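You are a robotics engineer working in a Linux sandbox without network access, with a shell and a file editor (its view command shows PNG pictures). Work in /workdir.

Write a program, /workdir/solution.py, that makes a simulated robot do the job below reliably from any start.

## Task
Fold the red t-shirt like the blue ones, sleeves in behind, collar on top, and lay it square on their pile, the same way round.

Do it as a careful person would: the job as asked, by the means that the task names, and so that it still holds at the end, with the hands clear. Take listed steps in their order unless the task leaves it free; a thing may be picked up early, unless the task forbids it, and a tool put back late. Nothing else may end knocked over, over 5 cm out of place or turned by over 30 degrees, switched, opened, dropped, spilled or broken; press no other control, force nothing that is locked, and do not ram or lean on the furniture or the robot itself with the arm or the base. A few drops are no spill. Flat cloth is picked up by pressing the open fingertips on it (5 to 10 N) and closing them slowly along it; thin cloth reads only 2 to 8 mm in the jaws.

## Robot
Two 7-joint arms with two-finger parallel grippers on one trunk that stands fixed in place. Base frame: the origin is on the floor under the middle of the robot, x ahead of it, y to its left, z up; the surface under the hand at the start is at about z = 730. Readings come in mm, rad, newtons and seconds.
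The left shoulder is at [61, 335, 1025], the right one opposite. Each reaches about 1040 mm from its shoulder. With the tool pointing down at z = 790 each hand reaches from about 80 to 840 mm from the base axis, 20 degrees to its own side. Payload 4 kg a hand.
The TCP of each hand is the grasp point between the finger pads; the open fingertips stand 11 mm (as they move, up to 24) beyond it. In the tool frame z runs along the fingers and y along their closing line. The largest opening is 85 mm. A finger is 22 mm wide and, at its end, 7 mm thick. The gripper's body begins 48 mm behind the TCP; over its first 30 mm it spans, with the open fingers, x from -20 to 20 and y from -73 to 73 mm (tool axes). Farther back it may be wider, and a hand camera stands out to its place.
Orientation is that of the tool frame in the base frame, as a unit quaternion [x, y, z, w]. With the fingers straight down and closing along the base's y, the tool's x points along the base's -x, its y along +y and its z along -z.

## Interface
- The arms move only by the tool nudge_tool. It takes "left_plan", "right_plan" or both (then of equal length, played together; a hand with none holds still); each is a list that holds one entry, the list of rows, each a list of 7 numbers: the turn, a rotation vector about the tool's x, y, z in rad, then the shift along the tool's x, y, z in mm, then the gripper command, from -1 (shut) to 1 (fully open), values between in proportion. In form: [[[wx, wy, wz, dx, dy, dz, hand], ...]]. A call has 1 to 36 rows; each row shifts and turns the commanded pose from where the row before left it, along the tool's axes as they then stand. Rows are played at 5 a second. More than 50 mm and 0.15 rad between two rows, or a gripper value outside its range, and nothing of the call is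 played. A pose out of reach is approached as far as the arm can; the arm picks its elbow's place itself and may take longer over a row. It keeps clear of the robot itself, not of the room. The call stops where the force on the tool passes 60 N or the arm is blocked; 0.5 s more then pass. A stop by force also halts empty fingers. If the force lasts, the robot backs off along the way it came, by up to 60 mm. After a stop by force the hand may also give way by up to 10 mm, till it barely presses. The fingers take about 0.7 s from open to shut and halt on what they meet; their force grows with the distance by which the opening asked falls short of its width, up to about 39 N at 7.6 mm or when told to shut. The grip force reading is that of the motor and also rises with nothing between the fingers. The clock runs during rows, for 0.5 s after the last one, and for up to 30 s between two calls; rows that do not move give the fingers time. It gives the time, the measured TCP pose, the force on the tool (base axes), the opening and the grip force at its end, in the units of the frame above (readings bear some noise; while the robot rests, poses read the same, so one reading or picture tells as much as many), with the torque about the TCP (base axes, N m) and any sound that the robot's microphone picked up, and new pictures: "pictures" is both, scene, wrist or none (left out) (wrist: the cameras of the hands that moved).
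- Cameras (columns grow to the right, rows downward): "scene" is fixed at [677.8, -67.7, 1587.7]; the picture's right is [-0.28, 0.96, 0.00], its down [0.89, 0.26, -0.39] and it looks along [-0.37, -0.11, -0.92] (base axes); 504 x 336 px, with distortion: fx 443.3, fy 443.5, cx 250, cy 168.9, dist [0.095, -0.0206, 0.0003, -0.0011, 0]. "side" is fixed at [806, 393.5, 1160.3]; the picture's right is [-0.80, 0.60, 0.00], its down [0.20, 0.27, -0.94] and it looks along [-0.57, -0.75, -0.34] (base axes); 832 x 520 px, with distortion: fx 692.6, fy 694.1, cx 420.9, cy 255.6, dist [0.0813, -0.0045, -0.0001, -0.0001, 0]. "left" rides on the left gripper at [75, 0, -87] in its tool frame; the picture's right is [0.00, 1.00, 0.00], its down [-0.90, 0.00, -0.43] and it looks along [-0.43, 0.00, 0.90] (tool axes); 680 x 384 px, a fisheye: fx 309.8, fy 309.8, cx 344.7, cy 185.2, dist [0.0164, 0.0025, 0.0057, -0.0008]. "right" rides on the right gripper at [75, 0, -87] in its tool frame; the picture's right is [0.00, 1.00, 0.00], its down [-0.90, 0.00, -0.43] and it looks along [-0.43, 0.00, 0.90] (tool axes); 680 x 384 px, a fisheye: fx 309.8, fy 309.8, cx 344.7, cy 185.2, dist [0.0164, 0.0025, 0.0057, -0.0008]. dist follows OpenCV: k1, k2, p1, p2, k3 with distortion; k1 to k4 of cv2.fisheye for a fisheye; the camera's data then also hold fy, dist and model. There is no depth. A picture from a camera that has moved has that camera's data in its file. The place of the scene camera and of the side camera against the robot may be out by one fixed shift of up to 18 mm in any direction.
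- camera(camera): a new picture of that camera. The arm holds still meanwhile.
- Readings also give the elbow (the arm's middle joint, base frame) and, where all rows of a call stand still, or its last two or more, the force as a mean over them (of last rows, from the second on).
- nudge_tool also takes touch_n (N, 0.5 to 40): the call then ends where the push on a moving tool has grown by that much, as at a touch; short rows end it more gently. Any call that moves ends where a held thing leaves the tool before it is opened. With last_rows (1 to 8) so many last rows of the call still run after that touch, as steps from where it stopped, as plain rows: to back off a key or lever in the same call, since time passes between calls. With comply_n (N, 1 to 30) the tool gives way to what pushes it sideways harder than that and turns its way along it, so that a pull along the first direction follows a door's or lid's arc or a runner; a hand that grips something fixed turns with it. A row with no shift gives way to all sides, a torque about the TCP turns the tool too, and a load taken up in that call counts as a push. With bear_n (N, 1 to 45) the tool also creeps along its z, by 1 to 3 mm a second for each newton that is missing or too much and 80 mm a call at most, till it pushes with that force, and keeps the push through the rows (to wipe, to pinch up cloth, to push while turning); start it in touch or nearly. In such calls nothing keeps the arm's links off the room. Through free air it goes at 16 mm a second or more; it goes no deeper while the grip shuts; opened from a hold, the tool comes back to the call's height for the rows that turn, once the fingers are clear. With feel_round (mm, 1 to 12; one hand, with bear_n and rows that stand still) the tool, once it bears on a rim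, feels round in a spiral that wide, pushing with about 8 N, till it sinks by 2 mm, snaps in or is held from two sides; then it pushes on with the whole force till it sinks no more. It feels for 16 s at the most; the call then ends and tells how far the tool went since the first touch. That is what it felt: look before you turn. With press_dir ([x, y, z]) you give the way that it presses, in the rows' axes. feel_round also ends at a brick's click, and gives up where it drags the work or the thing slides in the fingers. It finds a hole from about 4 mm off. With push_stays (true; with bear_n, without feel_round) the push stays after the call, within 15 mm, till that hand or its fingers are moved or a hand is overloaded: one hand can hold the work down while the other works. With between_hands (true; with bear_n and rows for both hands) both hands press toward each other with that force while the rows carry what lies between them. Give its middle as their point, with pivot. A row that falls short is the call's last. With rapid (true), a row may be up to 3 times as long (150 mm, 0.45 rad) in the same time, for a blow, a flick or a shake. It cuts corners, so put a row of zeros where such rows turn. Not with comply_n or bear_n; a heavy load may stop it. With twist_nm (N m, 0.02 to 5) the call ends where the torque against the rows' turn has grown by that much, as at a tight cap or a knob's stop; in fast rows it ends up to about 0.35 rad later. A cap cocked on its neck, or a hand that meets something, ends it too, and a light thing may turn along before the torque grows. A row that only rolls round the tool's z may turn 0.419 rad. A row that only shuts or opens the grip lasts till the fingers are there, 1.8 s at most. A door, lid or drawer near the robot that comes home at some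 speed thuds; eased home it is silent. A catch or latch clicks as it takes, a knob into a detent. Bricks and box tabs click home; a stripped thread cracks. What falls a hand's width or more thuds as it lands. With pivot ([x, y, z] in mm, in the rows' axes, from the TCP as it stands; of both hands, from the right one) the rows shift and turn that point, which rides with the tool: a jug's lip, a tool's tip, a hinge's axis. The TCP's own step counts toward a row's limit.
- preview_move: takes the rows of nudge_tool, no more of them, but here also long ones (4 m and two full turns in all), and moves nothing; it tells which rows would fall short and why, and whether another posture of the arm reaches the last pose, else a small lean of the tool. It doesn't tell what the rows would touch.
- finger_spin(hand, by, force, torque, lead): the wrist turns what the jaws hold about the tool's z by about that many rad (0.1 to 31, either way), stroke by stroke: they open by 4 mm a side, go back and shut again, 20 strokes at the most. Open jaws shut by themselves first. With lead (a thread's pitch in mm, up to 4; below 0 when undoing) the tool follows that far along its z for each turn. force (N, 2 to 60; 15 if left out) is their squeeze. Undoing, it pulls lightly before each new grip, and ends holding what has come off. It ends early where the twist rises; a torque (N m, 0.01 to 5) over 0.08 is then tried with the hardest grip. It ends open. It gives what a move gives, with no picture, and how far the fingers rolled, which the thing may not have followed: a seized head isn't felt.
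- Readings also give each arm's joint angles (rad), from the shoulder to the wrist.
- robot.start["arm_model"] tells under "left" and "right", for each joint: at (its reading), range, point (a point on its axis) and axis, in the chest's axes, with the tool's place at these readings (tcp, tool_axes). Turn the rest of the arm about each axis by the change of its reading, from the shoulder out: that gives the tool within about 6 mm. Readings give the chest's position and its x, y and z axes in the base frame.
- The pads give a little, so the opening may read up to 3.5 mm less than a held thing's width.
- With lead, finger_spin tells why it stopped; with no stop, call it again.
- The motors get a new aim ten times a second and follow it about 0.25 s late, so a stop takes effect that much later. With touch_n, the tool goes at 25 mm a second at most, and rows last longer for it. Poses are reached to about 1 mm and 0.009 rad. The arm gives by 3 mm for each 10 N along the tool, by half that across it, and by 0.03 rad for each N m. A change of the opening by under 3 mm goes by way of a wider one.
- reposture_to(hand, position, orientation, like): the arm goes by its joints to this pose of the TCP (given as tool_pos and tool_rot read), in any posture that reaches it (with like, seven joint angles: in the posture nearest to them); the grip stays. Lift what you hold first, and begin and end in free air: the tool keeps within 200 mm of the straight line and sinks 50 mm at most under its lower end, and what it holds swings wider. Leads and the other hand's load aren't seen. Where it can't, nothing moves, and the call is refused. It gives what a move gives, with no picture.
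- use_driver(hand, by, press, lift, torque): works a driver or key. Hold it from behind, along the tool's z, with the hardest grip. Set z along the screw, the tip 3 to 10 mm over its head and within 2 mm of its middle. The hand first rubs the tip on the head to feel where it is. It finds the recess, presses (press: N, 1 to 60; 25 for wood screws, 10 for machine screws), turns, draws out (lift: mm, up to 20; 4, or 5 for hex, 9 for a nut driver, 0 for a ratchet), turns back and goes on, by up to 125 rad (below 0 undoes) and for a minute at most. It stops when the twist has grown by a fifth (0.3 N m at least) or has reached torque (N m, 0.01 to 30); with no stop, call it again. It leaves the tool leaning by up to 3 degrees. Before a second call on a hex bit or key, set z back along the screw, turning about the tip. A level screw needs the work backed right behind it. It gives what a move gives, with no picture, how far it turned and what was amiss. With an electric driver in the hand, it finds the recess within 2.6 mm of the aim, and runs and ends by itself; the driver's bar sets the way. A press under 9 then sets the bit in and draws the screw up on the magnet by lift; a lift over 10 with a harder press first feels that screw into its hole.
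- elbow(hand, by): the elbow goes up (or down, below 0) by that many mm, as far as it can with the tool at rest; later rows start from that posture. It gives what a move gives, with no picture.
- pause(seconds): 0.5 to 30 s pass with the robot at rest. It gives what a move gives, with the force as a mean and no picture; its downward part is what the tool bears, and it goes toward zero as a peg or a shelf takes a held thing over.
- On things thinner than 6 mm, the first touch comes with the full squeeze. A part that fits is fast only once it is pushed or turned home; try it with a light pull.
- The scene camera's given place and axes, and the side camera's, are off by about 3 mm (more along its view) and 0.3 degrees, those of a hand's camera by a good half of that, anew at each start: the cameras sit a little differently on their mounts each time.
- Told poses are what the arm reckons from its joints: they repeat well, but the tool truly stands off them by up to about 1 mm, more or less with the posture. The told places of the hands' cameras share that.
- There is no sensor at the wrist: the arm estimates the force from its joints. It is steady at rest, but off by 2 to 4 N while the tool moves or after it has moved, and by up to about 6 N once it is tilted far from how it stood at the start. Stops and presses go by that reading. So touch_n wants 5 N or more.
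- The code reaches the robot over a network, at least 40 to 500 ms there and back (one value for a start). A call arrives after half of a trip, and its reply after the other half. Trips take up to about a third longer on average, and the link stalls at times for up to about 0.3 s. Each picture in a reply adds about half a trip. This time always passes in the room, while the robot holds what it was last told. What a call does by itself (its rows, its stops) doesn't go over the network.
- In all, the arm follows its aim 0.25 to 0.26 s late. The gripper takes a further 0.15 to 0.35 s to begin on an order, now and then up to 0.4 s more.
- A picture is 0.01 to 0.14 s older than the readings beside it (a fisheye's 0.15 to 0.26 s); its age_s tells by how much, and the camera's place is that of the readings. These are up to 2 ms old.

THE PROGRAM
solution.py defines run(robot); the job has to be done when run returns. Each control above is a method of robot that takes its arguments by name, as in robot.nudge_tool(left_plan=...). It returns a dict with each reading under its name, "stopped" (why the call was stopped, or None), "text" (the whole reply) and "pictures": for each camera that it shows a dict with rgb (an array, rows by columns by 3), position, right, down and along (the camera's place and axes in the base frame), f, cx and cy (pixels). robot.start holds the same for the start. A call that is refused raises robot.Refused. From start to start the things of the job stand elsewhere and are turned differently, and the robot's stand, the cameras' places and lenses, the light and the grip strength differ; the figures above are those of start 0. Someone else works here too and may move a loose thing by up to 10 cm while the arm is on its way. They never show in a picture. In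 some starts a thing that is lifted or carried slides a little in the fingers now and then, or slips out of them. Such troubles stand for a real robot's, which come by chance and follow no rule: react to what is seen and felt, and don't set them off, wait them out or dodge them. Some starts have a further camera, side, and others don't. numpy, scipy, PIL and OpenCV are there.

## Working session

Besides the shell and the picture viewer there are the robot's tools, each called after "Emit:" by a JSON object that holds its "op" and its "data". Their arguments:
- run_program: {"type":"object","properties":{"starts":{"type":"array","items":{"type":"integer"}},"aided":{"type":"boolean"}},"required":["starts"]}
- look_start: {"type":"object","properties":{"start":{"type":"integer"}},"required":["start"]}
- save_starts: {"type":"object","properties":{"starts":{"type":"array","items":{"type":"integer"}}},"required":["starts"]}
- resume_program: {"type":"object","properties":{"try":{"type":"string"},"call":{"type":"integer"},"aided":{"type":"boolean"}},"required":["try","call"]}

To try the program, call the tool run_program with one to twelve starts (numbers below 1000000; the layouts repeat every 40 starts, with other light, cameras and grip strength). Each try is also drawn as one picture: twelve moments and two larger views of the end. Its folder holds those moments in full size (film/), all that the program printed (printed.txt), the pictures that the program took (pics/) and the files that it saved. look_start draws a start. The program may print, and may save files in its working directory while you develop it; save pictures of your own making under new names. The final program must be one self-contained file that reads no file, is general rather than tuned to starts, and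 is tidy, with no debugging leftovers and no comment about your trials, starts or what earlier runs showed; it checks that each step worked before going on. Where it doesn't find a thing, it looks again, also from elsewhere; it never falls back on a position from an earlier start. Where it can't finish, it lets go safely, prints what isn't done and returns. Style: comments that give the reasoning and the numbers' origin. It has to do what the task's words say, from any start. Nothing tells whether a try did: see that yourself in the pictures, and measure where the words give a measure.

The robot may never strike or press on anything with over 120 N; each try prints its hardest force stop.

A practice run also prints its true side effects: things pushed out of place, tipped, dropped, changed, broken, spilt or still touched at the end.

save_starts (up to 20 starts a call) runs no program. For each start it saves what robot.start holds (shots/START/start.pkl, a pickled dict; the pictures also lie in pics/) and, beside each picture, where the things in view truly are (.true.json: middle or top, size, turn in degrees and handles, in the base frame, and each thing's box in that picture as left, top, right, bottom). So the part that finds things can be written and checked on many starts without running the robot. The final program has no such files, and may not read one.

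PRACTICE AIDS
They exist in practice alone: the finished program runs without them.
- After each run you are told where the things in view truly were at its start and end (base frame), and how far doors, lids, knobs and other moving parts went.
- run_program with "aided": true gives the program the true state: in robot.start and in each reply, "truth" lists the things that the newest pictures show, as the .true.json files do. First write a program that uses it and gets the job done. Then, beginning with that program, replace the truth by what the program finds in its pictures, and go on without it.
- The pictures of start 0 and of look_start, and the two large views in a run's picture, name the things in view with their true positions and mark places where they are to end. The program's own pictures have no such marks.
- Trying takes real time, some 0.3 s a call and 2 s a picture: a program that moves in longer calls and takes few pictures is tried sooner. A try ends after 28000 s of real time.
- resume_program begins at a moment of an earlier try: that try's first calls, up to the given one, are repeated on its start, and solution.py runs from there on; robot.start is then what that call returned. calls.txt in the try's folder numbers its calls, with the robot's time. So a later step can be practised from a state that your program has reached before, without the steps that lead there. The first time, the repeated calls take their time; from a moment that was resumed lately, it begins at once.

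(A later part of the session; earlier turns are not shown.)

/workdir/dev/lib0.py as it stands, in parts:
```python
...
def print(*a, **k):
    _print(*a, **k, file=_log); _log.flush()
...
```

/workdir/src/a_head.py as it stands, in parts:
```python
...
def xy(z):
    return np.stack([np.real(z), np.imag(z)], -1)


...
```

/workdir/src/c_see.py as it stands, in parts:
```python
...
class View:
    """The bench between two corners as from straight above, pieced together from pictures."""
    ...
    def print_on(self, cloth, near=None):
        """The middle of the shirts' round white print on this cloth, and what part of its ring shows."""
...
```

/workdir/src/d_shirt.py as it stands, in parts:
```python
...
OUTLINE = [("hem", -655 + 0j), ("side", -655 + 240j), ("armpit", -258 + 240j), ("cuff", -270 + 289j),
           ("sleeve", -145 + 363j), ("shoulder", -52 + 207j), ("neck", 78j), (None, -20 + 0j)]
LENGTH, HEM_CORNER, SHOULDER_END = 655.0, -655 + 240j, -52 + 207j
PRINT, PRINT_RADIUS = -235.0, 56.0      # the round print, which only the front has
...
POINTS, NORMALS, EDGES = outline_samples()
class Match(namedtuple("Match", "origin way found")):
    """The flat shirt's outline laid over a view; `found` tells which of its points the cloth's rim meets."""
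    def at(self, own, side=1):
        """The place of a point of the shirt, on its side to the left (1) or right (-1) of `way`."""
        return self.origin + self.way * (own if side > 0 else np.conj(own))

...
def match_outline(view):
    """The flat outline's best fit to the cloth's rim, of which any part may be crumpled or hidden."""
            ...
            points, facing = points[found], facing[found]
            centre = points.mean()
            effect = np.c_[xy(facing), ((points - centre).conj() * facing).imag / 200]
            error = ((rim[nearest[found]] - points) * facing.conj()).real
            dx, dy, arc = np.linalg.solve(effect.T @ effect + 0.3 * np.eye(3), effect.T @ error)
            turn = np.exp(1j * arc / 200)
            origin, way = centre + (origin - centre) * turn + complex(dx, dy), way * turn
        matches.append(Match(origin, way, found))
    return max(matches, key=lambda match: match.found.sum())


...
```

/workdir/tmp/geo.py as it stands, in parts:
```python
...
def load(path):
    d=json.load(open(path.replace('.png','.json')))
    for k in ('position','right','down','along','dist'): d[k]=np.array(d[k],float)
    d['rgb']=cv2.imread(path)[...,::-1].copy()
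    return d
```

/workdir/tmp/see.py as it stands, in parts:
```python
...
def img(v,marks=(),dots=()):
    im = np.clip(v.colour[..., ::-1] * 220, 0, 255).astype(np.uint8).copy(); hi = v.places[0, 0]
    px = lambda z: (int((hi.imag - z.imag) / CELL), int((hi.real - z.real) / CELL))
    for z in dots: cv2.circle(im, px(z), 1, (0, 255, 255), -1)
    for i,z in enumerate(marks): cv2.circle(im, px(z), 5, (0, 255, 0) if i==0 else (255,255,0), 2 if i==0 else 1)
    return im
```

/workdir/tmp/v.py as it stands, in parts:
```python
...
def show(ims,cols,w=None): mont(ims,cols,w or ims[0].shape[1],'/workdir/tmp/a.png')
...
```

```bash
cd /workdir && cat src/e_steps.py src/f_run.py
```

```text
# ---------------------------------------------------------------------------------------------
# The steps
# ---------------------------------------------------------------------------------------------
# Cloth that hangs from the hands is laid flat by lowering them along a 45 degree line: it then
# neither slides nor buckles, and the face that looks the way they go comes to lie downward.
LAYING = 30.0       # mm a row while laying


def spot(hand, at, bench, way=None):
    """A pinch at a point, closing across `way` if the hand can stand upright there.

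    Else it leans outward about its closing line, so that both fingertips press. By the back wall
    it must: a lean of 28 degrees draws the camera back over the fingertips.
    """
    out = outward(hand, at)
    lean = max(lean_needed(hand, at, 0), 28 if at.real > bench.back - 150 else 0)
    if lean > 50:
        raise Setback(f"the {hand} hand cannot get down to the cloth")
    turn = (angle(way / out) + 90) % 180 - 90 if way and lean == 0 else 0
    return pose(at, 0, angle(out) + turn, lean * out)


def ridge(hand, at, way, lean=0):
    """A pinch that raises a ridge along `way`, the camera standing out that way too.

    The hand leans along the ridge by as near to `lean` as reach allows. A lean across it
    lifts one fingertip off the cloth, so that counts five times as much, and stays small.
    """
    along, across = np.meshgrid(np.arange(-24, 43, 3), np.arange(-14, 15))
    leans = (along + 1j * across) * way
    cost = np.where(in_reach(hand, at, 0, leans), np.abs(along - lean) + 5 * np.abs(across), np.inf)
    if np.isinf(cost.min()):
        raise Setback(f"the {hand} hand cannot get down to the cloth")
    return pose(at, 0, nearest_turn(angle(way), angle(outward(hand, at))), leans.flat[np.argmin(cost)])


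def shortfall(hand, at, height, way):
    """By how far a place must be shifted along `way` for the hand to get there with room to spare."""
    return next((shift for shift in range(0, 600, 10)
                 if np.isfinite(lean_needed(hand, at + shift * way + 25 * outward(hand, at), height))), 600)


def tucked(hand, at, height):
    """A plain pose with a lean that draws the camera back over the fingertips, away from a wall."""
    return plain(hand, at, height) + pose(0, 0, 0, 28 * outward(hand, at))


def abreast(x, y, span, height):
    """Poses of both hands side by side, the left one at (x, y)."""
    return {"left": plain("left", complex(x, y), height), "right": plain("right", complex(x, y - span), height)}


def span_of(arms):
    left, right = (arms.pose(h) for h in HANDS)
    return np.hypot(*np.abs(left - right)[[AT, HEIGHT]])


def trailing_tip(arms, bench, view):
    """The end of the cloth that trails to the left; it is looked at again if the picture may cut it off."""
    for _ in range(3):
        if not view.red.any():
            break
        cloth = view.places[view.red]
        tip = cloth[np.argmax(cloth.imag)]
        if view.seen[np.abs(view.places - tip) < 25].all():
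            view.keep("tail", [tip])  #DEV
            return Tip.of(view, tip)
        view = bench.view(arms.look({"left": eye("left", tip, 470)}))
    raise Setback("the shirt's trailing end was not seen")


def open_out(arms, bench, corner):
    """Take a crumpled shirt by a corner, and work along to a hold on one side's shoulder and hem."""
    # Hung from a hem corner the shirt is 790 mm long, and its lowest point is the opposite sleeve.
    # Drawn over the bench, that point trails last, where the other hand can pinch it.
    hang = complex(bench.near + 320, bench.left - 150)
    hang -= 1j * shortfall("right", hang, 825, -1j)
    arms.pinch({"right": corner}, others={"left": plain("left", hang - 60 + 340j, 370, OPEN)})
    arms.move({"right": arms.pose("right", up=150)}, {"right": plain("right", hang, 815)}, settle=3)
    pictures = arms.look({"right": plain("right", hang - 600j, 340), "left": eye("left", hang - 130j, 470)})
    arms.check_hold("right")
    tail = trailing_tip(arms, bench, bench.view(pictures[1:]))
    arms.pinch({"left": spot("left", tail.within(22), bench)})

    # Held by the two, the shirt hangs doubled, and its deeper half (550 mm with the sag) ends in the
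    # other sleeve. The hands keep their distance: that much the cloth between them is known to allow.
    span = span_of(arms)
    x, y = max(bench.near + 50, 330), bench.left - 70
    arms.move({"left": arms.pose("left", up=120)}, abreast(x, y, span, 610), settle=3)
    arms.move(abreast(x + 20, y, span, 540), abreast(x + 410, y, span, 170),
              {"left": tucked("left", complex(x + 480, y - 60), 35)}, step=LAYING)
    arms.check_hold(*HANDS)
    arms.release("left")
    view = bench.view(arms.look({"left": eye("left", complex(x + 250, y - span / 2), 530)}))
    match = match_outline(view)
    held = arms.pose("right")[AT]
    side = min((1, -1), key=lambda side: abs(match.at(HEM_CORNER, side) - held))
    shoulder = match.shoulder_hold(side)
    note("diagonal: span", span, "score", match.found.sum(), "way", angle(match.way), "side", side, "corner off", abs(match.at(HEM_CORNER, side) - held), "shoulder", shoulder)  #DEV
    view.keep("diag", [match.at(shoulder, side)] if shoulder else [], match.at(POINTS)[match.found])  #DEV
    if match.found.sum() > 45 and shoulder and abs(match.at(HEM_CORNER, side) - held) < 260:
        arms.pinch({"left": spot("left", match.at(shoulder, side), bench)})
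        lay_side(arms, bench, abs(shoulder - HEM_CORNER) - 32)
    else:
        arms.move({"right": tucked("right", held + 110, 35)}, step=LAYING)
        arms.release("right")


def turn_over(arms, bench, shoulder, corner, span):
    """Take up a side by its shoulder and hem corner, and lay the shirt out anew."""
    arms.pinch({"left": spot("left", shoulder, bench), "right": spot("right", corner, bench)})
    lay_side(arms, bench, span)


def lay_side(arms, bench, span):
    """Lay the shirt, held by one side, from the back toward the robot: its other side comes out flat."""
    # The collar hangs 95 mm beyond the left hand. It may pass the things on the left behind, where they stand farther off.
    y = bench.left - 65
    x = bench.back - 100
    x -= shortfall("left", complex(x, y), 630, -1)
    arms.move({h: arms.pose(h, up=130) for h in HANDS}, abreast(x, y, span, 630), settle=3)
    arms.check_hold(*HANDS)
    # The sleeve hangs 560 mm deep. Only the far half must be flat: over the last stretch the
    # left hand draws away from those things, and the rest sinks in folds.
    arms.move(abreast(x - 15, y, span, 565), abreast(x - 350, y, span, 240),
              abreast(x - 480, y - 120, span - 120, 30), step=LAYING)
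    arms.check_hold(*HANDS)
    arms.release(*HANDS)


class Line:
    """A fold line held taut between the hands, which turn with it so as not to twist the cloth."""

    def __init__(self, arms, stretch, lean=0):
        self.arms, self.lean = arms, lean
        left, right = self.start = np.array([arms.pose(h) for h in HANDS])
        self.middle, self.way = (left[AT] + right[AT]) / 2, unit(left[AT] - right[AT])
        self.span = abs(left[AT] - right[AT]) + stretch

    def at(self, middle, height, way):
        return {hand: pose(middle + end * self.span * way, height, p[ROLL] + angle(way / self.way), -self.lean * way)
                for hand, end, p in zip(HANDS, (0.5, -0.5), self.start)}

    def carry(self, clear, middle, height, way):
        """Lift it straight to `clear`, and take it to hang still at a place, turning in small steps."""
        parts = np.linspace(0, 1, 5)[1:]
        self.arms.move(self.at(self.middle, clear, self.way),
                       *(self.at(self.middle + (middle - self.middle) * part, clear + (height - clear) * part,
                                 self.way * toward(angle(way / self.way) * part)) for part in parts), settle=4)
        self.arms.check_hold(*HANDS)


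def place_for_strip(bench, side, width):
    """The middle and direction with which the strip best fits the free room, aslant.

    Aslant, the hands can take it side by side afterward. Each cost is a trespass in mm, weighted.
    """
    way, x, y = np.meshgrid(toward(np.arange(30, 61, 5)), np.arange(200, 460, 10), np.arange(150, 550, 10))
    way, middle = way.ravel(), (bench.near + x + 1j * (bench.left - y)).ravel()
    outline = (np.linspace(-345, 345, 15)[:, None] + np.array([-0.5j, 0.5j]) * (width + 20)).ravel()
    cloth = middle[:, None] + way[:, None] * outline
    # The holds farthest from their shoulders: the left hand's now, and the right hand's in the cross fold.
    left_far = np.abs(middle + way * (295 + 0.5j * side * width) - SHOULDER["left"])
    right_far = np.abs(middle - way * (25 + 0.4j * width) - SHOULDER["right"])

    def over(excess):
        return np.maximum(excess, 0).reshape(len(middle), -1).max(axis=1)
    cost = (over(bench.near - 30 - cloth.real) + 3 * over(cloth.real - bench.back + 40)
            + 3 * over(cloth.imag - bench.left - 20) + 0.5 * np.maximum(10 - bench.pile.outside(cloth), 0).sum(axis=1)
            + 0.2 * over(left_far - 800) + 2 * over(left_far - 930) + 1.5 * over(right_far - 725) + 0.2 * angle(way))
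    if bench.things.size:
        cost += 2 * over(50 - cKDTree(xy(bench.things)).query(xy(cloth))[0])
    best = np.argmin(cost)
    note("strip at", middle[best] - complex(bench.near, bench.left), angle(way[best]), "cost", cost[best])  #DEV
    return middle[best], way[best]


def fold_lengthwise(arms, bench, match, side):
    """Fold both sides, with their sleeves, in behind, in one move.

    Pinched up along one fold line, that side drops behind the front. The far side hangs lowest:
    it is laid down going backward, and the front is then laid forward over it.
    """
    width = bench.pile.width + 3
    # The shoulder slopes by 0.4 from the neck; the pinch keeps 22 mm below it.
    upper = match.at(-22 - 0.4 * (width / 2 - 78) + 0.5j * width, side)
    # Both fingertips must stand on one level, so the lower pinch keeps off the pile's edge.
    choices = match.at(np.arange(20 - LENGTH, 75 - LENGTH, 5) + 0.5j * width, side)
    levels = bench.pile.outside(choices[:, None] + 21j * match.way * np.array([1, -1]))
    lower = choices[np.argmax(np.minimum(np.maximum(levels.min(axis=1), -levels.max(axis=1)), 22))]
    # The cameras stand out toward the collar, where they end on top as the hands lean; unless the wrist can't roll so far.
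    camera = match.way * (1 if abs(angle(match.way / outward("left", upper))) < 145 else -1)
    note("J pinch", upper, lower, "u", ((lower - match.origin) / match.way).real, "off pile", bench.pile.outside(lower))  #DEV
    arms.pinch({"left": ridge("left", upper, camera), "right": ridge("right", lower, match.way)})
    line = Line(arms, stretch=2)
    middle, way = place_for_strip(bench, side, width)
    forward = 1j * side * way
    end = middle + forward * width / 2 + way * (LENGTH / 2 + ((line.middle - match.origin) / match.way).real)
    # The sleeve's tip hangs 363 mm and half the width below the hands. They turn back where the
    # far fold line has reached the bench: 25 mm beyond it and 15 mm higher, as the cloth bends in a curve.
    turning = end - forward * (width + 25)
    line.carry(250, turning + forward * 235, width + 250, way)
    arms.move(line.at(turning, width + 15, way), line.at(end - forward * 25, 25, way),
              {**line.at(end, 8, way), "step": 14}, step=28)
    arms.check_hold(*HANDS)
    arms.release(*HANDS)


def fold_across(arms, bench, view, strip):
    """Pinch the strip up where its cross fold belongs, and lay it on the pile, the hem end beneath."""
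    pile, length = bench.pile, bench.pile.length + 5
    own = strip.local(view.places[view.red])
    fold = own.real.max() - length
    across = own.imag[np.abs(own.real - fold) < 15]
    # Both hands lean to the right: that keeps the right one's camera off the wall beside the pile.
    arms.pinch({hand: ridge(hand, strip.middle + strip.way * complex(fold, edge), -1j * strip.way, lean=21)
                for hand, edge in zip(HANDS, (across.max() - 24, across.min() + 24))})
    line = Line(arms, stretch=2, lean=30)
    way = 1j * pile.way
    end = pile.middle - pile.way * length / 2
    hang = end + pile.way * (length + 45)
    height = bench.pile_top + length + 40
    # Where the left hand can't reach, the shirt is laid short of the pile and drawn on afterward.
    short = way * max(shortfall("left", at + way * line.span / 2, up, way) for at, up in ((hang, height), (end, 50)))
    note("cross: short", abs(short), "span", line.span)  #DEV
    line.carry(height, hang + short, height, way)
    arms.move(line.at(end + short + pile.way * 25, bench.pile_top + 35, way),
              {**line.at(end + short, bench.pile_top + 17, way), "step": 14}, step=28)
    arms.check_hold(*HANDS)
    arms.release(*HANDS)


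def draw_square(arms, bench, packet):
    """Draw the folded shirt toward its place by the middle of the edge that leads."""
    pile = bench.pile
    error = (pile.middle - packet.middle) / packet.way
    if abs(error.imag) > abs(error.real):
        grip = 1j * np.sign(error.imag) * (packet.width / 2 - 26)
    else:
        grip = np.sign(error.real) * (packet.length / 2 - 26)
    at, to = packet.middle + packet.way * grip, pile.middle + pile.way * grip
    arms.pinch({"right": ridge("right", at, 1j * packet.way, lean=-6)})
    held = arms.pose("right")
    arms.move({"right": held + pose(0, 8, 0)}, {"right": held + pose(to - at, 8, angle(pile.way / packet.way))}, step=15)
    arms.check_hold("right")
    arms.release("right")


def let_go(arms, bench):
    """After a setback: put down what the hands still hold, over the free room, and get clear."""
    holding = [h for h in HANDS if arms.holds(h)]
    empty = [h for h in HANDS if h not in holding]
    try:
        if empty:
            arms.move({h: arms.pose(h, up=max(0, 200 - arms.pose(h)[HEIGHT].real), gap=OPEN) for h in empty})
        if holding:
            # Two hands draw a fifth nearer each other, in case the cloth between them is overstretched.
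            now = np.array([arms.pose(h) for h in holding])
            places = complex(bench.near + 330, bench.left - 340) + 0.8 * (now[:, AT] - now[:, AT].mean())
            aside = {h: plain(h, complex(380, SHOULDER[h].imag + (150 if h == "left" else -50)), 400, OPEN) for h in empty}
            arms.move({**aside, **{h: plain(h, at, max(now[:, HEIGHT].real.mean(), 150)) for h, at in zip(holding, places)}},
                      {h: plain(h, at, 90) for h, at in zip(holding, places)})
    except Setback as why:
        print(f"While putting the shirt down, {why}.")
        note("let_go:", why)  #DEV
    try:
        if holding:
            arms.release(*holding)
    except Setback as why:
        print(f"While letting go, {why}.")
        note("let_go2:", why)  #DEV


# ---------------------------------------------------------------------------------------------
# Choosing the step
# ---------------------------------------------------------------------------------------------
def folded(view, pile, length):
    """The box round the red shirt if it lies neatly folded to about this length, print up; else None."""
    if view.red.sum() * CELL ** 2 < 120 ** 2:
        return None
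    box = Box.around(view.places[view.red])
    fills = view.red.sum() * CELL ** 2 / (box.length * box.width)
    mark, shows = view.print_on(view.red)
    box = box._replace(way=box.way * (1 if box.local(mark).real * (box.length - 2 * abs(PRINT)) > 0 else -1))
    note("SEE box", box.middle, angle(box.way), box.length, box.width, "fills", round(float(fills), 3) * 100, "print", box.local(mark), shows * 100)  #DEV
    square = fills > 0.86 and abs(box.width - pile.width) < 30 and abs(box.length / length - 1) < 0.09
    return box if square and shows > 0.7 and abs(box.local(mark).imag) < 22 else None


def misfit(packet, pile):
    """The most by which a corner of the folded shirt lies off the pile's, along or across it."""
    return np.abs(xy((packet.corners() - pile.corners()) / pile.way)).max()


def fitting_steps(bench, turn):
    """Look, and give the steps that fit what is seen, the best first, each with its arguments; None when done."""
    view, top = bench.survey()
    packet = folded(top, bench.pile, bench.pile.length)
    if packet:
        top.keep("packet", [*bench.pile.corners()], packet.corners())  #DEV
        note("PACKET misfit", misfit(packet, bench.pile), (packet.corners() - bench.pile.corners()) / bench.pile.way)  #DEV
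        if misfit(packet, bench.pile) < 18:
            yield None
        yield draw_square, packet
    strip = folded(view, bench.pile, LENGTH)
    if strip and -20 < angle(strip.way) < 75:
        view.keep("strip", [], strip.corners())  #DEV
        yield fold_across, view, strip

    match, tips = match_outline(view), tips_of(view)
    side = max((1, -1), key=lambda side: match.shows(side, "side", "sleeve", "shoulder"))
    corner = match.shows(side, near=HEM_CORNER)
    shoulder = match.shoulder_hold(side)
    front = view.print_on(view.red, near=match.at(PRINT))[1]
    note("MATCH score", match.found.sum(), "way", angle(match.way), "side", side, "corner", corner * 100, "shoulder", shoulder, "front", front * 100, {e: int(100 * match.shows(side, e)) for e in ("hem", "side", "armpit", "cuff", "sleeve", "shoulder", "neck")})  #DEV
    view.keep("see", [match.at(PRINT), tips[0].at], match.at(POINTS)[match.found])  #DEV
    flat = match.found.sum() > 70
    if flat and shoulder and 15 < angle(match.way) < 150:
        if front > 0.2 and corner > 0.6 and match.shows(side, "side") > 0.7 and match.shows(side, "shoulder") > 0.5:
            yield fold_lengthwise, match, side
        # Where the hem corner doesn't lie flat, it is most likely the sharpest tip thereabouts.
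        holds = [match.at(HEM_CORNER + 18 - 18j, side)] if corner > 0.6 else []
        holds += [tip.within(20) for tip in tips if abs(tip.at - match.at(HEM_CORNER, side)) < 130]
        if holds:
            yield turn_over, match.at(shoulder, side), holds[0], abs(shoulder - HEM_CORNER) - 28
    # A true hem corner is the best to begin with. Mere tips are taken in turn, lest a bad one be tried for ever.
    depth = 12 + 5 * (int(abs(tips[0].at.imag)) % 2)  #DEV
    note("depth", depth)  #DEV
    starts = [(match.at(HEM_CORNER + 17 - 17j, s), None) for s in (side, -side) if flat and match.shows(s, near=HEM_CORNER) > 0.6]
    starts += [(tip.within(depth), tip.inward) for tip in tips[turn % 3:]]
    for at, way in starts:
        if lean_needed("right", at, 0) < 45 and at.real > bench.near + 20 and abs(bench.pile.outside(at)) > 30:
            yield open_out, spot("right", at, bench, way)
    raise Setback("no corner of the shirt is within reach")


def run(robot):
    arms = Arms(robot)
    DEV_T0[0] = arms.reading["time"]  #DEV
    try:
        bench = Bench(arms)
    except Setback as why:
        print(f"The shirt is not folded: {why}.")
        return
    taken = []
    for _ in range(STEPS):
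        if arms.reading["time"] > DEV_T0[0] + DEV_T and not (taken and taken[-1] in (fold_across, draw_square)): break  #DEV
        try:
            for choice in fitting_steps(bench, taken.count(open_out) // 2):
                if choice is None:
                    print("The red shirt lies folded on the pile.")
                    note("DONE")  #DEV
                    return
                # A step that has led nowhere four times running gives way to the next best.
                step, *arguments = choice
                if step is open_out or taken[-4:].count(step) < 4:
                    break
            taken.append(step)
            note("STEP", step.__name__)  #DEV
            step(arms, bench, *arguments)
        except Setback as why:
            print(f"Trying again, since {why}.")
            note("SETBACK", why)  #DEV
            let_go(arms, bench)
    print("The red shirt does not lie folded on the pile: it did not come right in the steps allowed.")
STEPS = 12  #DEV
DEV_T0, DEV_T = [0], 240  #DEV
```

```bash
cd /workdir && cat tmp/mkset.py; echo ------; cat tmp/see.py; echo ------; cat tmp/v.py; echo -----; cat tmp/lg.py; echo ----; cat build.sh; ls runs | tail -30; ls runs/014_start44 runs/014_start44/pics | head -80
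```

```text
exec(open('/workdir/tmp/see.py').read())
import re,ast,pickle,sys
out=[]
for n in map(int,sys.argv[1:]):
  for d in runs(n):
    L=open(f'/workdir/runs/{d}/log.txt').read().split('\n'); K=KNOWN[sid(d)]
    if sid(d)==19: K=[K[0],K[1],[516,-761,-11]]
    B=Bench.__new__(Bench); B.near=K[1][0]-135.; B.back=B.near+700; B.left=K[1][1]-8.; B.right=K[1][1]-1005.
    B.pile=Box(complex(*K[2][:2]),toward(K[2][2]),365.,280.); B.pile_top=33.
    nums=sorted({os.path.basename(f)[:3] for f in pics(d)})[1:]
    k=-1; hist=[]; R=None
    for l in L:
        if l.startswith('  #'): call=l.split()[0]; m=re.search(r'R\((-?\d+),(-?\d+)',l); R=complex(int(m[1]),int(m[2]))
        if 'truth' in l:
            k+=1; hist.append([load(f) for f in sorted(glob.glob(f'/workdir/runs/{d}/pics/{nums[k]}_*.png'))]); c=np.array(ast.literal_eval(l[l.index('[['):l.index(']]')+2]))
        if l.startswith(('MATCH','diagonal')):
            v=B.view(hist[-1] if l[0]=='d' else hist[-1]+hist[-2]); v.colour=v.colour.astype('f2'); v.places=v.places.astype('c8'); v.tint=v.tint.astype('f4')
            out.append(dict(d=d,call=call,kind=l[0],view=v.__dict__,truth=c,R=R))
    print(d,k+1,len(nums),end='; ')
pickle.dump(out,open('/workdir/tmp/set.pkl','wb')); print(len(out))
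------
exec(open('/workdir/tmp/v.py').read())
import json,os
os.chdir('/workdir/tmp')
src=''.join(open(f'/workdir/src/{n}.py').read() for n in ('a_head','b_arms','c_see','d_shirt')).replace('_log = open("log.txt", "w")','import sys; _log=sys.stdout')
exec(src)
def img(v,marks=(),dots=()):
    im = np.clip(v.colour[..., ::-1] * 220, 0, 255).astype(np.uint8).copy(); hi = v.places[0, 0]
    px = lambda z: (int((hi.imag - z.imag) / CELL), int((hi.real - z.real) / CELL))
    for z in dots: cv2.circle(im, px(z), 1, (0, 255, 255), -1)
    for i,z in enumerate(marks): cv2.circle(im, px(z), 5, (0, 255, 0) if i==0 else (255,255,0), 2 if i==0 else 1)
    return im
------
import sys,glob,os; sys.path.insert(0,'/workdir/tmp')
from mont import *
from geo import *
exec(open('/workdir/dev/known.py').read())
def pics(d,c='*'): return [f for f in sorted(glob.glob(f'/workdir/runs/{d}/pics/*_{c}.png')) if 'scene' not in f and 'side' not in f or c in('scene','side')]
def sid(d): return int(d.split('start')[1].split('_')[0])%40
def top(d,i=-1,c='*',res=2,z=732):
    f=pics(d,c)[i]; k=KNOWN[sid(d)][1]; b=dict(x0=k[0]-220,x1=k[0]+600,y0=k[1]-1000,y1=k[1]+120,res=res)
    im=grid(ortho(load(f),z=z,**b),**b); cv2.putText(im,d+' '+os.path.basename(f),(30,im.shape[0]-8),0,0.5,(255,255,0),1); return im
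def raw(d,i=-1,c='*'):
    f=pics(d,c)[i]; im=cv2.imread(f); cv2.putText(im,d+' '+os.path.basename(f),(30,im.shape[0]-8),0,0.6,(255,255,0),1); return im
def runs(n): return sorted([os.path.basename(p) for p in glob.glob(f'/workdir/runs/{n:03d}_*')],key=sid)
def show(ims,cols,w=None): mont(ims,cols,w or ims[0].shape[1],'/workdir/tmp/a.png')
def tops(d,name,scale=1.0,g=True):
    f=sorted(glob.glob(f'/workdir/runs/{d}/top_{name}_*.png'))
    if not f: return np.zeros((380,550,3),np.uint8)
    f=f[0]; x1,y1=map(int,f[:-4].split('_')[-2:]); im=cv2.imread(f); res=2/scale
    im=cv2.resize(im,None,fx=scale,fy=scale,interpolation=cv2.INTER_CUBIC if scale>1 else cv2.INTER_AREA)
    if g: grid(im,x0=x1-im.shape[0]*res+res,x1=x1,y0=y1-im.shape[1]*res+res,y1=y1,res=res)
    cv2.putText(im,d+' '+name,(30,im.shape[0]-8),0,0.5,(255,255,0),1); return im
def T(d,name,k=0,w=440,crop=None):
    f=sorted(glob.glob(f'/workdir/runs/{d}/top_[0-9][0-9]{name}_*.png'))
    if len(f)<=k: return np.zeros((int(w*760/1160),w,3),np.uint8)
    im=cv2.imread(f[k])
    im=cv2.resize(im,(w,int(w*760/1160)),interpolation=cv2.INTER_AREA if w<580 else cv2.INTER_CUBIC)
    cv2.putText(im,d[4:]+' '+os.path.basename(f[k]).split('_')[1],(4,im.shape[0]-5),0,0.45,(255,255,0),1); return im
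def seq(d,w=440):
    n=len(glob.glob(f'/workdir/runs/{d}/top_*.png')); return [T(d,'*',k,w) for k in range(n) if 'wide' not in sorted(glob.glob(f'/workdir/runs/{d}/top_*.png'))[k]]
-----
import sys,glob,re
n=int(sys.argv[1]); ids=sys.argv[2:]
for d in sorted(glob.glob(f'/workdir/runs/{n:03d}_*'),key=lambda p:int(re.search(r'start(\d+)',p).group(1))):
    if ids and re.search(r'start(\d+)',d).group(1) not in ids: continue
    out=[]; last=''; L=open(d+'/log.txt').read().split('\n'); m=''
    for i,l in enumerate(L):
        if l.startswith('  #'): last=l.split()[0]
        if l.startswith('MATCH'):
            w=l.split(); m=f"[s{w[2]} w{float(w[4]):.0f} sd{w[6]} c{float(w[8]):.0f} sh{'N' if w[10]=='None' else 'y'} f{float(w[12]):.0f}]"
        if l.startswith('depth'): m+='d'+l.split()[1]
        if l.startswith('STEP'):
            nx=[x for x in L[i:] if x.startswith('  #')]
            o=re.findall(r' o([\d.]+)',nx[1]) if len(nx)>1 else ''
            out.append(f"\n   {last} {m} {l.split()[1]} {o}"); m=''
        if l.startswith('diagonal'):
            w=l.split(); out.append(f"diag(span{float(w[2]):.0f} s{w[4]} w{float(w[6]):.0f} sd{w[8]} off{float(w[11]):.0f} {'N' if w[13]=='None' else 'y'})")
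        if l.startswith('SETBACK'): out.append('!'+last+l[7:60])
        if l.startswith(('PACKET','DONE')): out.append('\n   '+l[:150])
        if l.startswith('SEE') and float(l.split()[7])>80: out.append('\n      '+l[4:])
    print(d.split('/')[-1],' '.join(out))
----
#!/bin/bash
cd /workdir; cat src/a_head.py src/b_arms.py src/c_see.py src/d_shirt.py src/e_steps.py src/f_run.py "$@" > solution.py; python3 -m py_compile solution.py && wc -l solution.py
012_start19
012_start2
012_start34
012_start4
012_start6
012_start8
013_start0
013_start10
013_start14
013_start17
013_start19
013_start20
013_start26
013_start34
013_start4
013_start6
013_start7
013_start8
014_start40
014_start42
014_start44
014_start46
014_start50
014_start54
014_start57
014_start59
014_start60
014_start66
014_start74
014_start77
runs/014_start44:
calls.txt
film
film.png
log.txt
pics
printed.txt
solution.py
top_01wide_1120_800.png
top_02see_950_668.png
top_03tail_950_668.png
top_04diag_950_668.png
top_05see_950_668.png
top_06see_950_668.png
top_07see_950_668.png
top_08tail_950_668.png
top_09diag_950_668.png
top_10see_950_668.png
top_11tail_950_668.png
top_12diag_950_668.png

runs/014_start44/pics:
000_left.json
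000_left.png
000_right.json
000_right.png
000_scene.json
000_scene.png
000_side.json
000_side.png
005_left.json
005_left.png
005_right.json
005_right.png
006_left.json
006_left.png
006_right.json
006_right.png
008_left.json
008_left.png
008_right.json
008_right.png
009_left.json
009_left.png
009_right.json
009_right.png
011_left.json
011_left.png
011_right.json
011_right.png
012_left.json
012_left.png
012_right.json
012_right.png
019_left.json
019_left.png
019_right.json
019_right.png
028_left.json
028_left.png
037_left.json
037_left.png
037_right.json
037_right.png
038_left.json
038_left.png
038_right.json
038_right.png
047_left.json
047_left.png
047_right.json
047_right.png
048_left.json
048_left.png
048_right.json
048_right.png
055_left.json
055_left.png
055_right.json
055_right.png
```

```bash
cd /workdir && cat runs/014_start44/log.txt | cut -c1-220 | head -90
```

```text
  #1 repos t=8.0 real=6 L(365,335,462) r-0 l19 o85.3 F1 sw8 R(505,-200,254) r180 l0 o85.3 F2 sw115
  #2 repos t=16.0 real=11 L(365,335,462) r-0 l19 o85.3 F1 sw8 R(365,-335,462) r-0 l19 o85.3 F1 sw11
  #3 nudge t=17.5 real=16 L(314,335,463) r0 l19 o85.3 F1 sw13 R(314,-335,463) r0 l19 o85.3 F1 sw12
     truth [[512, -26, 732], [535, 53, 732], [621, 89, 731], [434, 17, 731], [560, 221, 732]] 0.1 842.0
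  #4 nudge t=21.1 real=22 L(681,333,461) r-0 l22 o85.3 F1 sw6 R(680,-336,460) r-0 l22 o85.3 F1 sw6
     truth [[512, -26, 732], [535, 53, 732], [621, 89, 731], [434, 17, 731], [560, 221, 732]] 0.1 842.0
  #5 nudge t=24.5 real=27 L(382,249,392) r-15 l19 o85.3 F2 sw21 R(380,-269,393) r12 l19 o85.3 F1 sw19
     truth [[512, -26, 732], [535, 53, 732], [621, 89, 731], [434, 17, 731], [560, 221, 732]] 0.1 842.0
  #6 nudge t=27.6 real=31 L(711,245,392) r-8 l19 o85.3 F2 sw12 R(689,-265,393) r6 l19 o85.3 F3 sw12
     truth [[512, -26, 732], [535, 53, 732], [621, 89, 731], [434, 17, 731], [560, 221, 732]] 0.1 842.0
pile measured (544.4-264.5j) -2.6 362.1 271.3 top 37.8 sights 8
bench near 246.0 back 950.0 right -488.0 left 508.7
  #7 nudge t=31.2 real=36 L(382,246,394) r-16 l19 o85.3 F1 sw20 R(379,-272,392) r11 l19 o85.3 F1 sw18
     truth [[512, -26, 732], [535, 53, 732], [621, 89, 731], [434, 17, 731], [560, 221, 732]] 0.1 842.0
  #8 nudge t=34.3 real=40 L(711,241,391) r-8 l19 o85.3 F1 sw12 R(690,-268,392) r6 l19 o85.3 F1 sw11
     truth [[512, -26, 732], [535, 53, 732], [621, 89, 731], [434, 17, 731], [560, 221, 732]] 0.1 842.0
pile (537.6-263.8j) -3.6
bench near 246.0 back 950.0 right -488.0 left 508.7
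SEE box (542.6+12.2j) 180.0 246.0 128.0 fills 76.0 print (-64+42j) 1.2
SEE box (549+93.7j) -109.1 272.4 218.8 fills 70.5 print (-92.5-22.2j) 17.9
MATCH score 37 way 174.5 side -1 corner 0.0 shoulder (-71.2+200.2j) front 0.0 {'hem': 0, 'side': 0, 'armpit': 0, 'cuff': 83, 'sleeve': 65, 'shoulder': 41, 'neck': 0}
depth 12
STEP open_out
  #9 nudge t=39.5 real=51 L(504,698,370) r40 l2 o85.3 F1 sw9 R(511,-20,14) r108 l0 o34.8 F1 sw79
  #10 nudge t=43.8 real=108 L(504,698,370) r40 l2 o85.3 F1 sw8 R(514,-18,4) r108 l1 o4.1 F8 sw78
  #11 nudge t=49.8 real=206 L(504,698,370) r40 l2 o85.3 F0 sw9 R(566,363,806) r54 l98 o3.5 F2 sw14
  #12 nudge t=54.5 real=337 L(530,236,343) r-12 l19 o85.3 F1 sw15 R(565,-242,341) r11 l28 o3.5 F3 sw18
     truth [[556, -243, 1065], [493, -121, 755], [577, 317, 735], [548, 89, 759], [560, 151, 732]] 0.3 1091.0
  #13 nudge t=57.6 real=419 L(632,293,14) r-4 l0 o35.7 F1 sw30 R(565,-242,340) r11 l28 o3.5 F2 sw18
  #14 nudge t=61.4 real=522 L(634,291,6) r-4 l0 o6.4 F9 sw30 R(565,-242,340) r11 l28 o3.5 F2 sw18
  #15 nudge t=66.2 real=598 L(331,436,606) r21 l26 o3.2 F1 sw4 R(329,-193,609) r27 l26 o3.5 F1 sw49
  #16 nudge t=73.1 real=773 L(809,381,34) r4 l28 o3.2 F2 sw9 R(740,-191,170) r12 l2 o3.5 F3 sw27
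  #17 nudge t=75.2 real=833 L(809,382,163) r4 l28 o31.9 F1 sw9 R(740,-191,170) r12 l2 o3.5 F1 sw27
  #18 nudge t=79.2 real=932 L(548,136,404) r-22 l19 o84.7 F1 sw18 R(740,-191,170) r12 l2 o3.5 F1 sw27
     truth [[730, -193, 899], [499, 25, 732], [754, 420, 774], [438, 74, 731], [614, 395, 732]] 0.5 916.0
diagonal: span 632.4 score 100 way 125.8 side 1 corner off 105.0 shoulder (-71.2+200.2j)
  #19 nudge t=82.5 real=1005 L(482,213,15) r-16 l0 o35.1 F2 sw24 R(740,-192,170) r12 l2 o3.5 F3 sw27
  #20 nudge t=86.2 real=1083 L(484,213,5) r-16 l0 o3.5 F8 sw23 R(740,-191,170) r12 l2 o3.5 F2 sw27
  #21 nudge t=91.2 real=1175 L(851,441,625) r8 l60 o3.5 F1 sw4 R(851,-107,629) r16 l64 o3.5 F5 sw28
  #22 nudge t=97.8 real=1280 L(368,325,33) r-2 l0 o3.5 F0 sw9 R(372,-109,52) r36 l0 o3.5 F2 sw60
  #23 nudge t=100.0 real=1316 L(368,326,162) r-2 l0 o32.5 F2 sw7 R(371,-109,182) r36 l0 o31.6 F2 sw55
  #24 nudge t=102.4 real=1326 L(382,246,393) r-15 l19 o85.3 F1 sw21 R(374,-271,392) r12 l19 o85.3 F2 sw31
     truth [[338, -108, 732], [716, -120, 732], [861, 399, 733], [392, 377, 738], [498, 496, 732]] 0.7 783.0
  #25 nudge t=105.5 real=1331 L(711,241,393) r-8 l19 o85.3 F1 sw12 R(682,-268,392) r6 l19 o85.3 F1 sw20
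     truth [[338, -108, 732], [716, -120, 732], [861, 399, 733], [392, 377, 738], [498, 496, 732]] 0.7 783.0
pile (537.6-263.8j) -3.6
bench near 246.0 back 950.0 right -488.0 left 508.7
SEE box (547.6-28.8j) -0.0 396.0 210.0 fills 86.2 print (-547.6+28.8j) 0.0
SEE box (562.8+181.1j) 73.1 689.1 496.8 fills 68.6 print (104.8+73.5j) 63.4
MATCH score 157 way 87.5 side -1 corner 92.9 shoulder (-71.2+200.2j) front 63.4 {'hem': 96, 'side': 98, 'armpit': 100, 'cuff': 100, 'sleeve': 100, 'shoulder': 76, 'neck': 30}
STEP fold_lengthwise
J pinch (664.5+490.7j) (638.4-98.1j) u -635.0 off pile 36.1
  #26 nudge t=110.6 real=1341 L(663,491,15) r87 l0 o35.1 F1 sw30 R(637,-101,14) r88 l0 o34.8 F2 sw71
  #27 nudge t=114.9 real=1469 L(665,492,4) r87 l1 o3.5 F6 sw31 R(640,-100,6) r88 l1 o2.3 F7 sw71
strip at (300-320j) 40.0 cost 50.4
  #28 nudge t=120.3 real=1709 L(816,318,519) r40 l41 o3.2 F1 sw6 R(358,-64,521) r40 l11 o2.3 F3 sw19
  #29 nudge t=126.9 real=2014 L(853,268,11) r40 l14 o3.2 F4 sw7 R(396,-115,52) r40 l0 o2.3 F2 sw72
  #30 nudge t=128.5 real=2034 L(853,268,137) r40 l18 o31.9 F1 sw8 R(397,-115,182) r40 l0 o31.6 F2 sw63
  #31 nudge t=132.2 real=2040 L(382,245,394) r-15 l19 o85.3 F1 sw11 R(373,-270,393) r12 l19 o85.3 F1 sw45
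     truth [[301, 47, 731], [324, -31, 732], [692, 371, 741], [698, 250, 731], [786, 404, 732]] 0.5 764.0
  #32 nudge t=135.2 real=2046 L(711,241,392) r-8 l19 o85.3 F1 sw4 R(683,-267,391) r6 l18 o85.3 F2 sw31
     truth [[301, 47, 731], [324, -31, 732], [692, 371, 741], [698, 250, 731], [786, 404, 732]] 0.5 764.0
pile (537.6-263.8j) -3.6
bench near 246.0 back 950.0 right -488.0 left 508.7
SEE box (416.2+36.2j) 47.6 295.8 214.3 fills 64.3 print (-307.3+283j) 0.0
SEE box (543.2+183.9j) 38.9 692.1 283.2 fills 83.8 print (107.9+18j) 97.8
MATCH score 87 way -140.6 side -1 corner 82.1 shoulder None front 0.0 {'hem': 73, 'side': 98, 'armpit': 0, 'cuff': 0, 'sleeve': 0, 'shoulder': 0, 'neck': 90}
depth 12
STEP open_out
  #33 nudge t=140.2 real=2057 L(507,699,369) r39 l2 o85.3 F1 sw15 R(291,60,14) r-30 l0 o34.8 F3 sw41
  #34 nudge t=143.9 real=2120 L(506,699,369) r39 l2 o85.3 F0 sw14 R(293,62,9) r-30 l1 o7.5 F8 sw39
  #35 nudge t=149.0 real=2226 L(506,699,369) r39 l2 o85.3 F1 sw14 R(523,309,706) r40 l86 o0.0 F2 sw41
     > stopped in row 22 (right hand): the held thing left the tool; the commanded pose is now the measured one
SETBACK a move was stopped: stopped in row 22 (right hand): the held thing left the tool; the commanded pose is now the measured one
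  #36 nudge t=150.5 real=2243 L(506,699,369) r39 l2 o85.3 F1 sw14 R(523,309,705) r40 l86 o85.3 F1 sw42
  #37 nudge t=154.8 real=2251 L(381,246,390) r-16 l19 o85.3 F1 sw39 R(373,-272,394) r12 l19 o85.3 F1 sw57
     truth [[621, 204, 754], [599, 247, 752], [469, 292, 731], [409, 229, 732], [517, 342, 731]] 0.2 844.0
  #38 repos t=157.3 real=2252 L(381,246,390) r-16 l19 o85.3 F1 sw39 R(373,-271,393) r12 l19 o85.3 F2 sw12
  #39 nudge t=160.1 real=2256 L(711,240,392) r-8 l19 o85.3 F1 sw28 R(682,-268,391) r6 l19 o85.3 F4 sw4
     truth [[621, 204, 754], [599, 247, 752], [469, 292, 731], [409, 229, 732], [517, 342, 731]] 0.2 844.0
pile (537.6-263.8j) -3.6
bench near 246.0 back 950.0 right -488.0 left 508.7
SEE box (550+291.8j) -18.2 296.2 221.4 fills 78.0 print (-10.1+56.1j) 14.7
MATCH score 44 way 73.0 side 1 corner 57.1 shoulder None front 0.0 {'hem': 60, 'side': 44, 'armpit': 0, 'cuff': 0, 'sleeve': 0, 'shoulder': 0, 'neck': 0}
depth 12
STEP open_out
  #40 nudge t=166.5 real=2286 L(508,699,370) r39 l2 o85.3 F1 sw9 R(479,419,15) r61 l28 o35.1 F2 sw23
  #41 nudge t=170.7 real=2358 L(507,699,370) r39 l2 o85.3 F1 sw10 R(488,428,10) r61 l29 o6.1 F10 sw20
  #42 nudge t=175.9 real=2462 L(508,699,370) r39 l2 o85.3 F1 sw9 R(573,360,802) r53 l97 o5.5 F3 sw17
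  #43 nudge t=180.4 real=2542 L(530,236,342) r-12 l19 o85.3 F2 sw24 R(567,-240,339) r10 l28 o4.1 F2 sw24
```

```bash
cd /workdir && cat > tmp/m1.py <<'EOF'
exec(open('/workdir/tmp/see.py').read())
import pickle,inspect
S=pickle.load(open('/workdir/tmp/set.pkl','rb'))
src=open('/workdir/src/d_shirt.py').read()
exec(src.replace('return max(matches, key=lambda match: match.found.sum())','return matches').replace('[:60]','[:150]'))
out=[]
for s in S:
    v=View.__new__(View); v.__dict__=s['view']
    try: ms=match_outline(v)
    except Setback: continue
    t=s['truth'][:,0]+1j*s['truth'][:,1]
    pr,shows=v.print_on(v.red)
    cloth=v.places[v.red][::9]
    poly=xy(np.array([p for _,p in OUTLINE]+[np.conj(p) for _,p in OUTLINE[::-1]])).astype('f4')
    rows=[]
    for k,m in enumerate(ms):
        err=min(max(abs(m.at(-145+363j,sd)-t[2:4]).min(), abs(m.at(HEM_CORNER,sd)-t[:2]).min()/2.5) for sd in (1,-1))
        own=(cloth-m.origin)/m.way
        outside=np.mean([cv2.pointPolygonTest(poly,(float(z.real),float(z.imag)),True)<-25 for z in own[::4]])
        rows.append((m.origin,m.way,m.found,err,outside,abs(m.at(PRINT)-pr)))
    out.append(dict(d=s['d'],call=s['call'],kind=s['kind'],R=s['R'],shows=shows,rows=rows,area=v.red.sum()*4))
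pickle.dump(out,open('/workdir/tmp/m1.pkl','wb'))
EOF
time python3 tmp/m1.py; cat > tmp/m2.py <<'EOF'
exec(open('/workdir/tmp/see.py').read())
import pickle
O=pickle.load(open('/workdir/tmp/m1.pkl','rb'))
def ev(name,score,N=150,verbose=False):
    good=bad=miss=0; L=[]
    for o in O:
        rows=o['rows'][:N]
        can=[r for r in rows if r[3]<45 and r[2].sum()>45]
        b=max(rows,key=lambda r:score(r,o))
        if can and b[3]<45: good+=1
        elif can: miss+=1; L.append((o['d'][4:],o['call'],o['kind'],int(b[2].sum()),int(max(r[2].sum() for r in can))))
    print(name,N,'good',good,'missed',miss, L if verbose else '')
for N in (60,150):
    ev('plain',lambda r,o:r[2].sum(),N,True)
for w in (0.7,0.5,0.35):
    W=np.where(np.isin(EDGES,('side','hem')),w,1)
    ev(f'w{w}',lambda r,o:(r[2]*W).sum())
    for k in (40,80,160):
        ev(f'w{w} out{k}',lambda r,o:(r[2]*W).sum()-k*r[4])
        ev(f'w{w} out{k} print',lambda r,o:(r[2]*W).sum()-k*r[4]+25*(o['shows']>0.4)*(r[5]<50),verbose=(k==80))
EOF
python3 tmp/m2.py
```

```text
plain 60 good 38 missed 20 [('start8', '#45', 'M', 147, 64), ('start14', '#29', 'M', 110, 53), ('start19', '#57', 'd', 98, 59), ('start20', '#32', 'M', 139, 123), ('start26', '#25', 'M', 116, 54), ('start26', '#50', 'M', 113, 112), ('start40', '#33', 'd', 82, 77), ('start40', '#38', 'M', 78, 66), ('start42', '#42', 'd', 73, 51), ('start42', '#57', 'd', 83, 68), ('start46', '#52', 'M', 78, 64), ('start46', '#62', 'd', 108, 68), ('start50', '#34', 'M', 103, 70), ('start54', '#18', 'd', 84, 73), ('start60', '#50', 'd', 76, 65), ('start60', '#54', 'M', 96, 72), ('start66', '#39', 'M', 86, 80), ('start66', '#53', 'M', 104, 61), ('start74', '#18', 'd', 117, 89), ('start74', '#49', 'd', 79, 61)]
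plain 150 good 38 missed 27 [('start8', '#45', 'M', 147, 64), ('start14', '#29', 'M', 110, 53), ('start19', '#57', 'd', 98, 59), ('start20', '#32', 'M', 140, 123), ('start26', '#25', 'M', 117, 54), ('start26', '#50', 'M', 113, 113), ('start40', '#23', 'M', 92, 89), ('start40', '#33', 'd', 82, 77), ('start40', '#38', 'M', 79, 67), ('start42', '#42', 'd', 74, 51), ('start42', '#57', 'd', 83, 68), ('start46', '#52', 'M', 78, 64), ('start46', '#62', 'd', 108, 68), ('start50', '#34', 'M', 103, 70), ('start50', '#41', 'M', 98, 72), ('start54', '#18', 'd', 84, 76), ('start59', '#40', 'M', 111, 47), ('start59', '#64', 'd', 114, 46), ('start60', '#19', 'd', 79, 78), ('start60', '#40', 'M', 94, 69), ('start60', '#50', 'd', 77, 67), ('start60', '#54', 'M', 96, 75), ('start66', '#39', 'M', 86, 80), ('start66', '#49', 'd', 104, 49), ('start66', '#53', 'M', 104, 61), ('start74', '#18', 'd', 118, 89), ('start74', '#39', 'M', 98, 59)]
w0.7 150 good 41 missed 24 
w0.7 out40 150 good 41 missed 24 
w0.7 out40 print 150 good 40 missed 25 
w0.7 out80 150 good 42 missed 23 
w0.7 out80 print 150 good 41 missed 24 [('start8', '#45', 'M', 147, 64), ('start14', '#29', 'M', 110, 53), ('start19', '#57', 'd', 98, 59), ('start20', '#32', 'M', 140, 123), ('start26', '#25', 'M', 117, 54), ('start40', '#52', 'M', 103, 115), ('start42', '#42', 'd', 55, 51), ('start42', '#57', 'd', 83, 68), ('start46', '#52', 'M', 74, 64), ('start46', '#62', 'd', 108, 68), ('start50', '#34', 'M', 103, 70), ('start50', '#41', 'M', 97, 72), ('start59', '#18', 'd', 54, 55), ('start59', '#40', 'M', 111, 47), ('start59', '#64', 'd', 114, 46), ('start60', '#40', 'M', 94, 69), ('start60', '#50', 'd', 67, 67), ('start60', '#54', 'M', 96, 75), ('start66', '#39', 'M', 86, 80), ('start66', '#49', 'd', 104, 49), ('start66', '#53', 'M',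 104, 61), ('start74', '#18', 'd', 118, 89), ('start74', '#39', 'M', 85, 59), ('start74', '#56', 'M', 85, 102)]
w0.7 out160 150 good 42 missed 23 
w0.7 out160 print 150 good 41 missed 24 
w0.5 150 good 42 missed 23 
w0.5 out40 150 good 41 missed 24 
w0.5 out40 print 150 good 42 missed 23 
w0.5 out80 150 good 42 missed 23 
w0.5 out80 print 150 good 43 missed 22 [('start8', '#45', 'M', 147, 64), ('start14', '#29', 'M', 69, 53), ('start19', '#57', 'd', 98, 59), ('start20', '#32', 'M', 140, 123), ('start26', '#25', 'M', 117, 54), ('start40', '#52', 'M', 103, 115), ('start42', '#42', 'd', 52, 51), ('start42', '#57', 'd', 83, 68), ('start46', '#52', 'M', 74, 64), ('start46', '#62', 'd', 108, 68), ('start50', '#34', 'M', 103, 70), ('start50', '#41', 'M', 97, 72), ('start59', '#18', 'd', 53, 55), ('start59', '#40', 'M', 111, 47), ('start59', '#64', 'd', 62, 46), ('start60', '#40', 'M', 63, 69), ('start60', '#50', 'd', 67, 67), ('start66', '#39', 'M', 86, 80), ('start66', '#49', 'd', 104, 49), ('start66', '#53', 'M', 104, 61), ('start74', '#18', 'd', 118, 89), ('start74', '#39', 'M', 85, 59)]
w0.5 out160 150 good 42 missed 23 
w0.5 out160 print 150 good 43 missed 22 
w0.35 150 good 42 missed 23 
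w0.35 out40 150 good 41 missed 24 
w0.35 out40 print 150 good 42 missed 23 
w0.35 out80 150 good 42 missed 23 
w0.35 out80 print 150 good 43 missed 22 [('start8', '#45', 'M', 68, 64), ('start14', '#29', 'M', 69, 53), ('start19', '#57', 'd', 98, 59), ('start20', '#32', 'M', 140, 123), ('start26', '#25', 'M', 117, 54), ('start40', '#52', 'M', 103, 115), ('start42', '#42', 'd', 52, 51), ('start42', '#57', 'd', 83, 68), ('start46', '#52', 'M', 74, 64), ('start46', '#62', 'd', 108, 68), ('start50', '#34', 'M', 103, 70), ('start50', '#41', 'M', 97, 72), ('start59', '#18', 'd', 53, 55), ('start59', '#40', 'M', 111, 47), ('start59', '#64', 'd', 62, 46), ('start60', '#40', 'M', 63, 69), ('start60', '#50', 'd', 67, 67), ('start66', '#39', 'M', 86, 80), ('start66', '#49', 'd', 104, 49), ('start66', '#53', 'M', 104, 61), ('start74', '#18', 'd', 118, 89), ('start74', '#39', 'M', 76, 59)]
w0.35 out160 150 good 42 missed 23 
w0.35 out160 print 150 good 43 missed 22 
real	1m27.145s
user	1m25.121s
sys	0m0.955s
```

```bash
cd /workdir && cat > tmp/m3.py <<'EOF'
exec(open('/workdir/tmp/see.py').read())
import pickle
O=pickle.load(open('/workdir/tmp/m1.pkl','rb')); S={(s['d'],s['call']):s for s in pickle.load(open('/workdir/tmp/set.pkl','rb'))}
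W=np.where(np.isin(EDGES,('side','hem')),0.5,1)
def draw(o):
    s=S[o['d'],o['call']]; v=View.__new__(View); v.__dict__=s['view']; v.colour=v.colour.astype('f4')
    b=max(o['rows'],key=lambda r:(r[2]*W).sum()-80*r[4]+25*(o['shows']>0.4)*(r[5]<50)); m=Match(*b[:3])
    im=img(v,dots=m.at(POINTS)[m.found]); hi=v.places[0,0]; px=lambda z:(int((hi.imag-z.imag)/2),int((hi.real-z.real)/2))
    for z in m.at(POINTS)[~m.found]: cv2.circle(im,px(z),1,(255,0,255),-1)
    for n,t in zip('h h s s n'.split(),s['truth']): z=complex(*t[:2]); cv2.circle(im,px(z),4,(0,160,0),-1); cv2.putText(im,n,px(z),0,0.7,(0,0,0),2)
    cv2.putText(im,f"{o['d'][:3]} {o['d'][9:]} {o['call']} {o['kind']} n{m.found.sum()} w{(b[2]*W).sum():.0f}",(4,im.shape[0]-6),0,0.6,(255,255,0),2)
    return cv2.resize(im,(470,308),interpolation=cv2.INTER_AREA)
sel=sys.argv[1]
if sel=='d': L=[o for o in O if o['kind']=='d' and o['d'][:3]=='014' and int(o['call'][1:])<21]
elif sel=='s': L=[o for o in O if o['kind']=='M' and 23<=int(o['call'][1:])<=32 and o['area']>170000]
print(len(L)); show([draw(o) for o in L[:16]],4)
EOF
python3 tmp/m3.py d; cp tmp/a.png tmp/b.png; python3 tmp/m3.py s
```

```text
12
23
```

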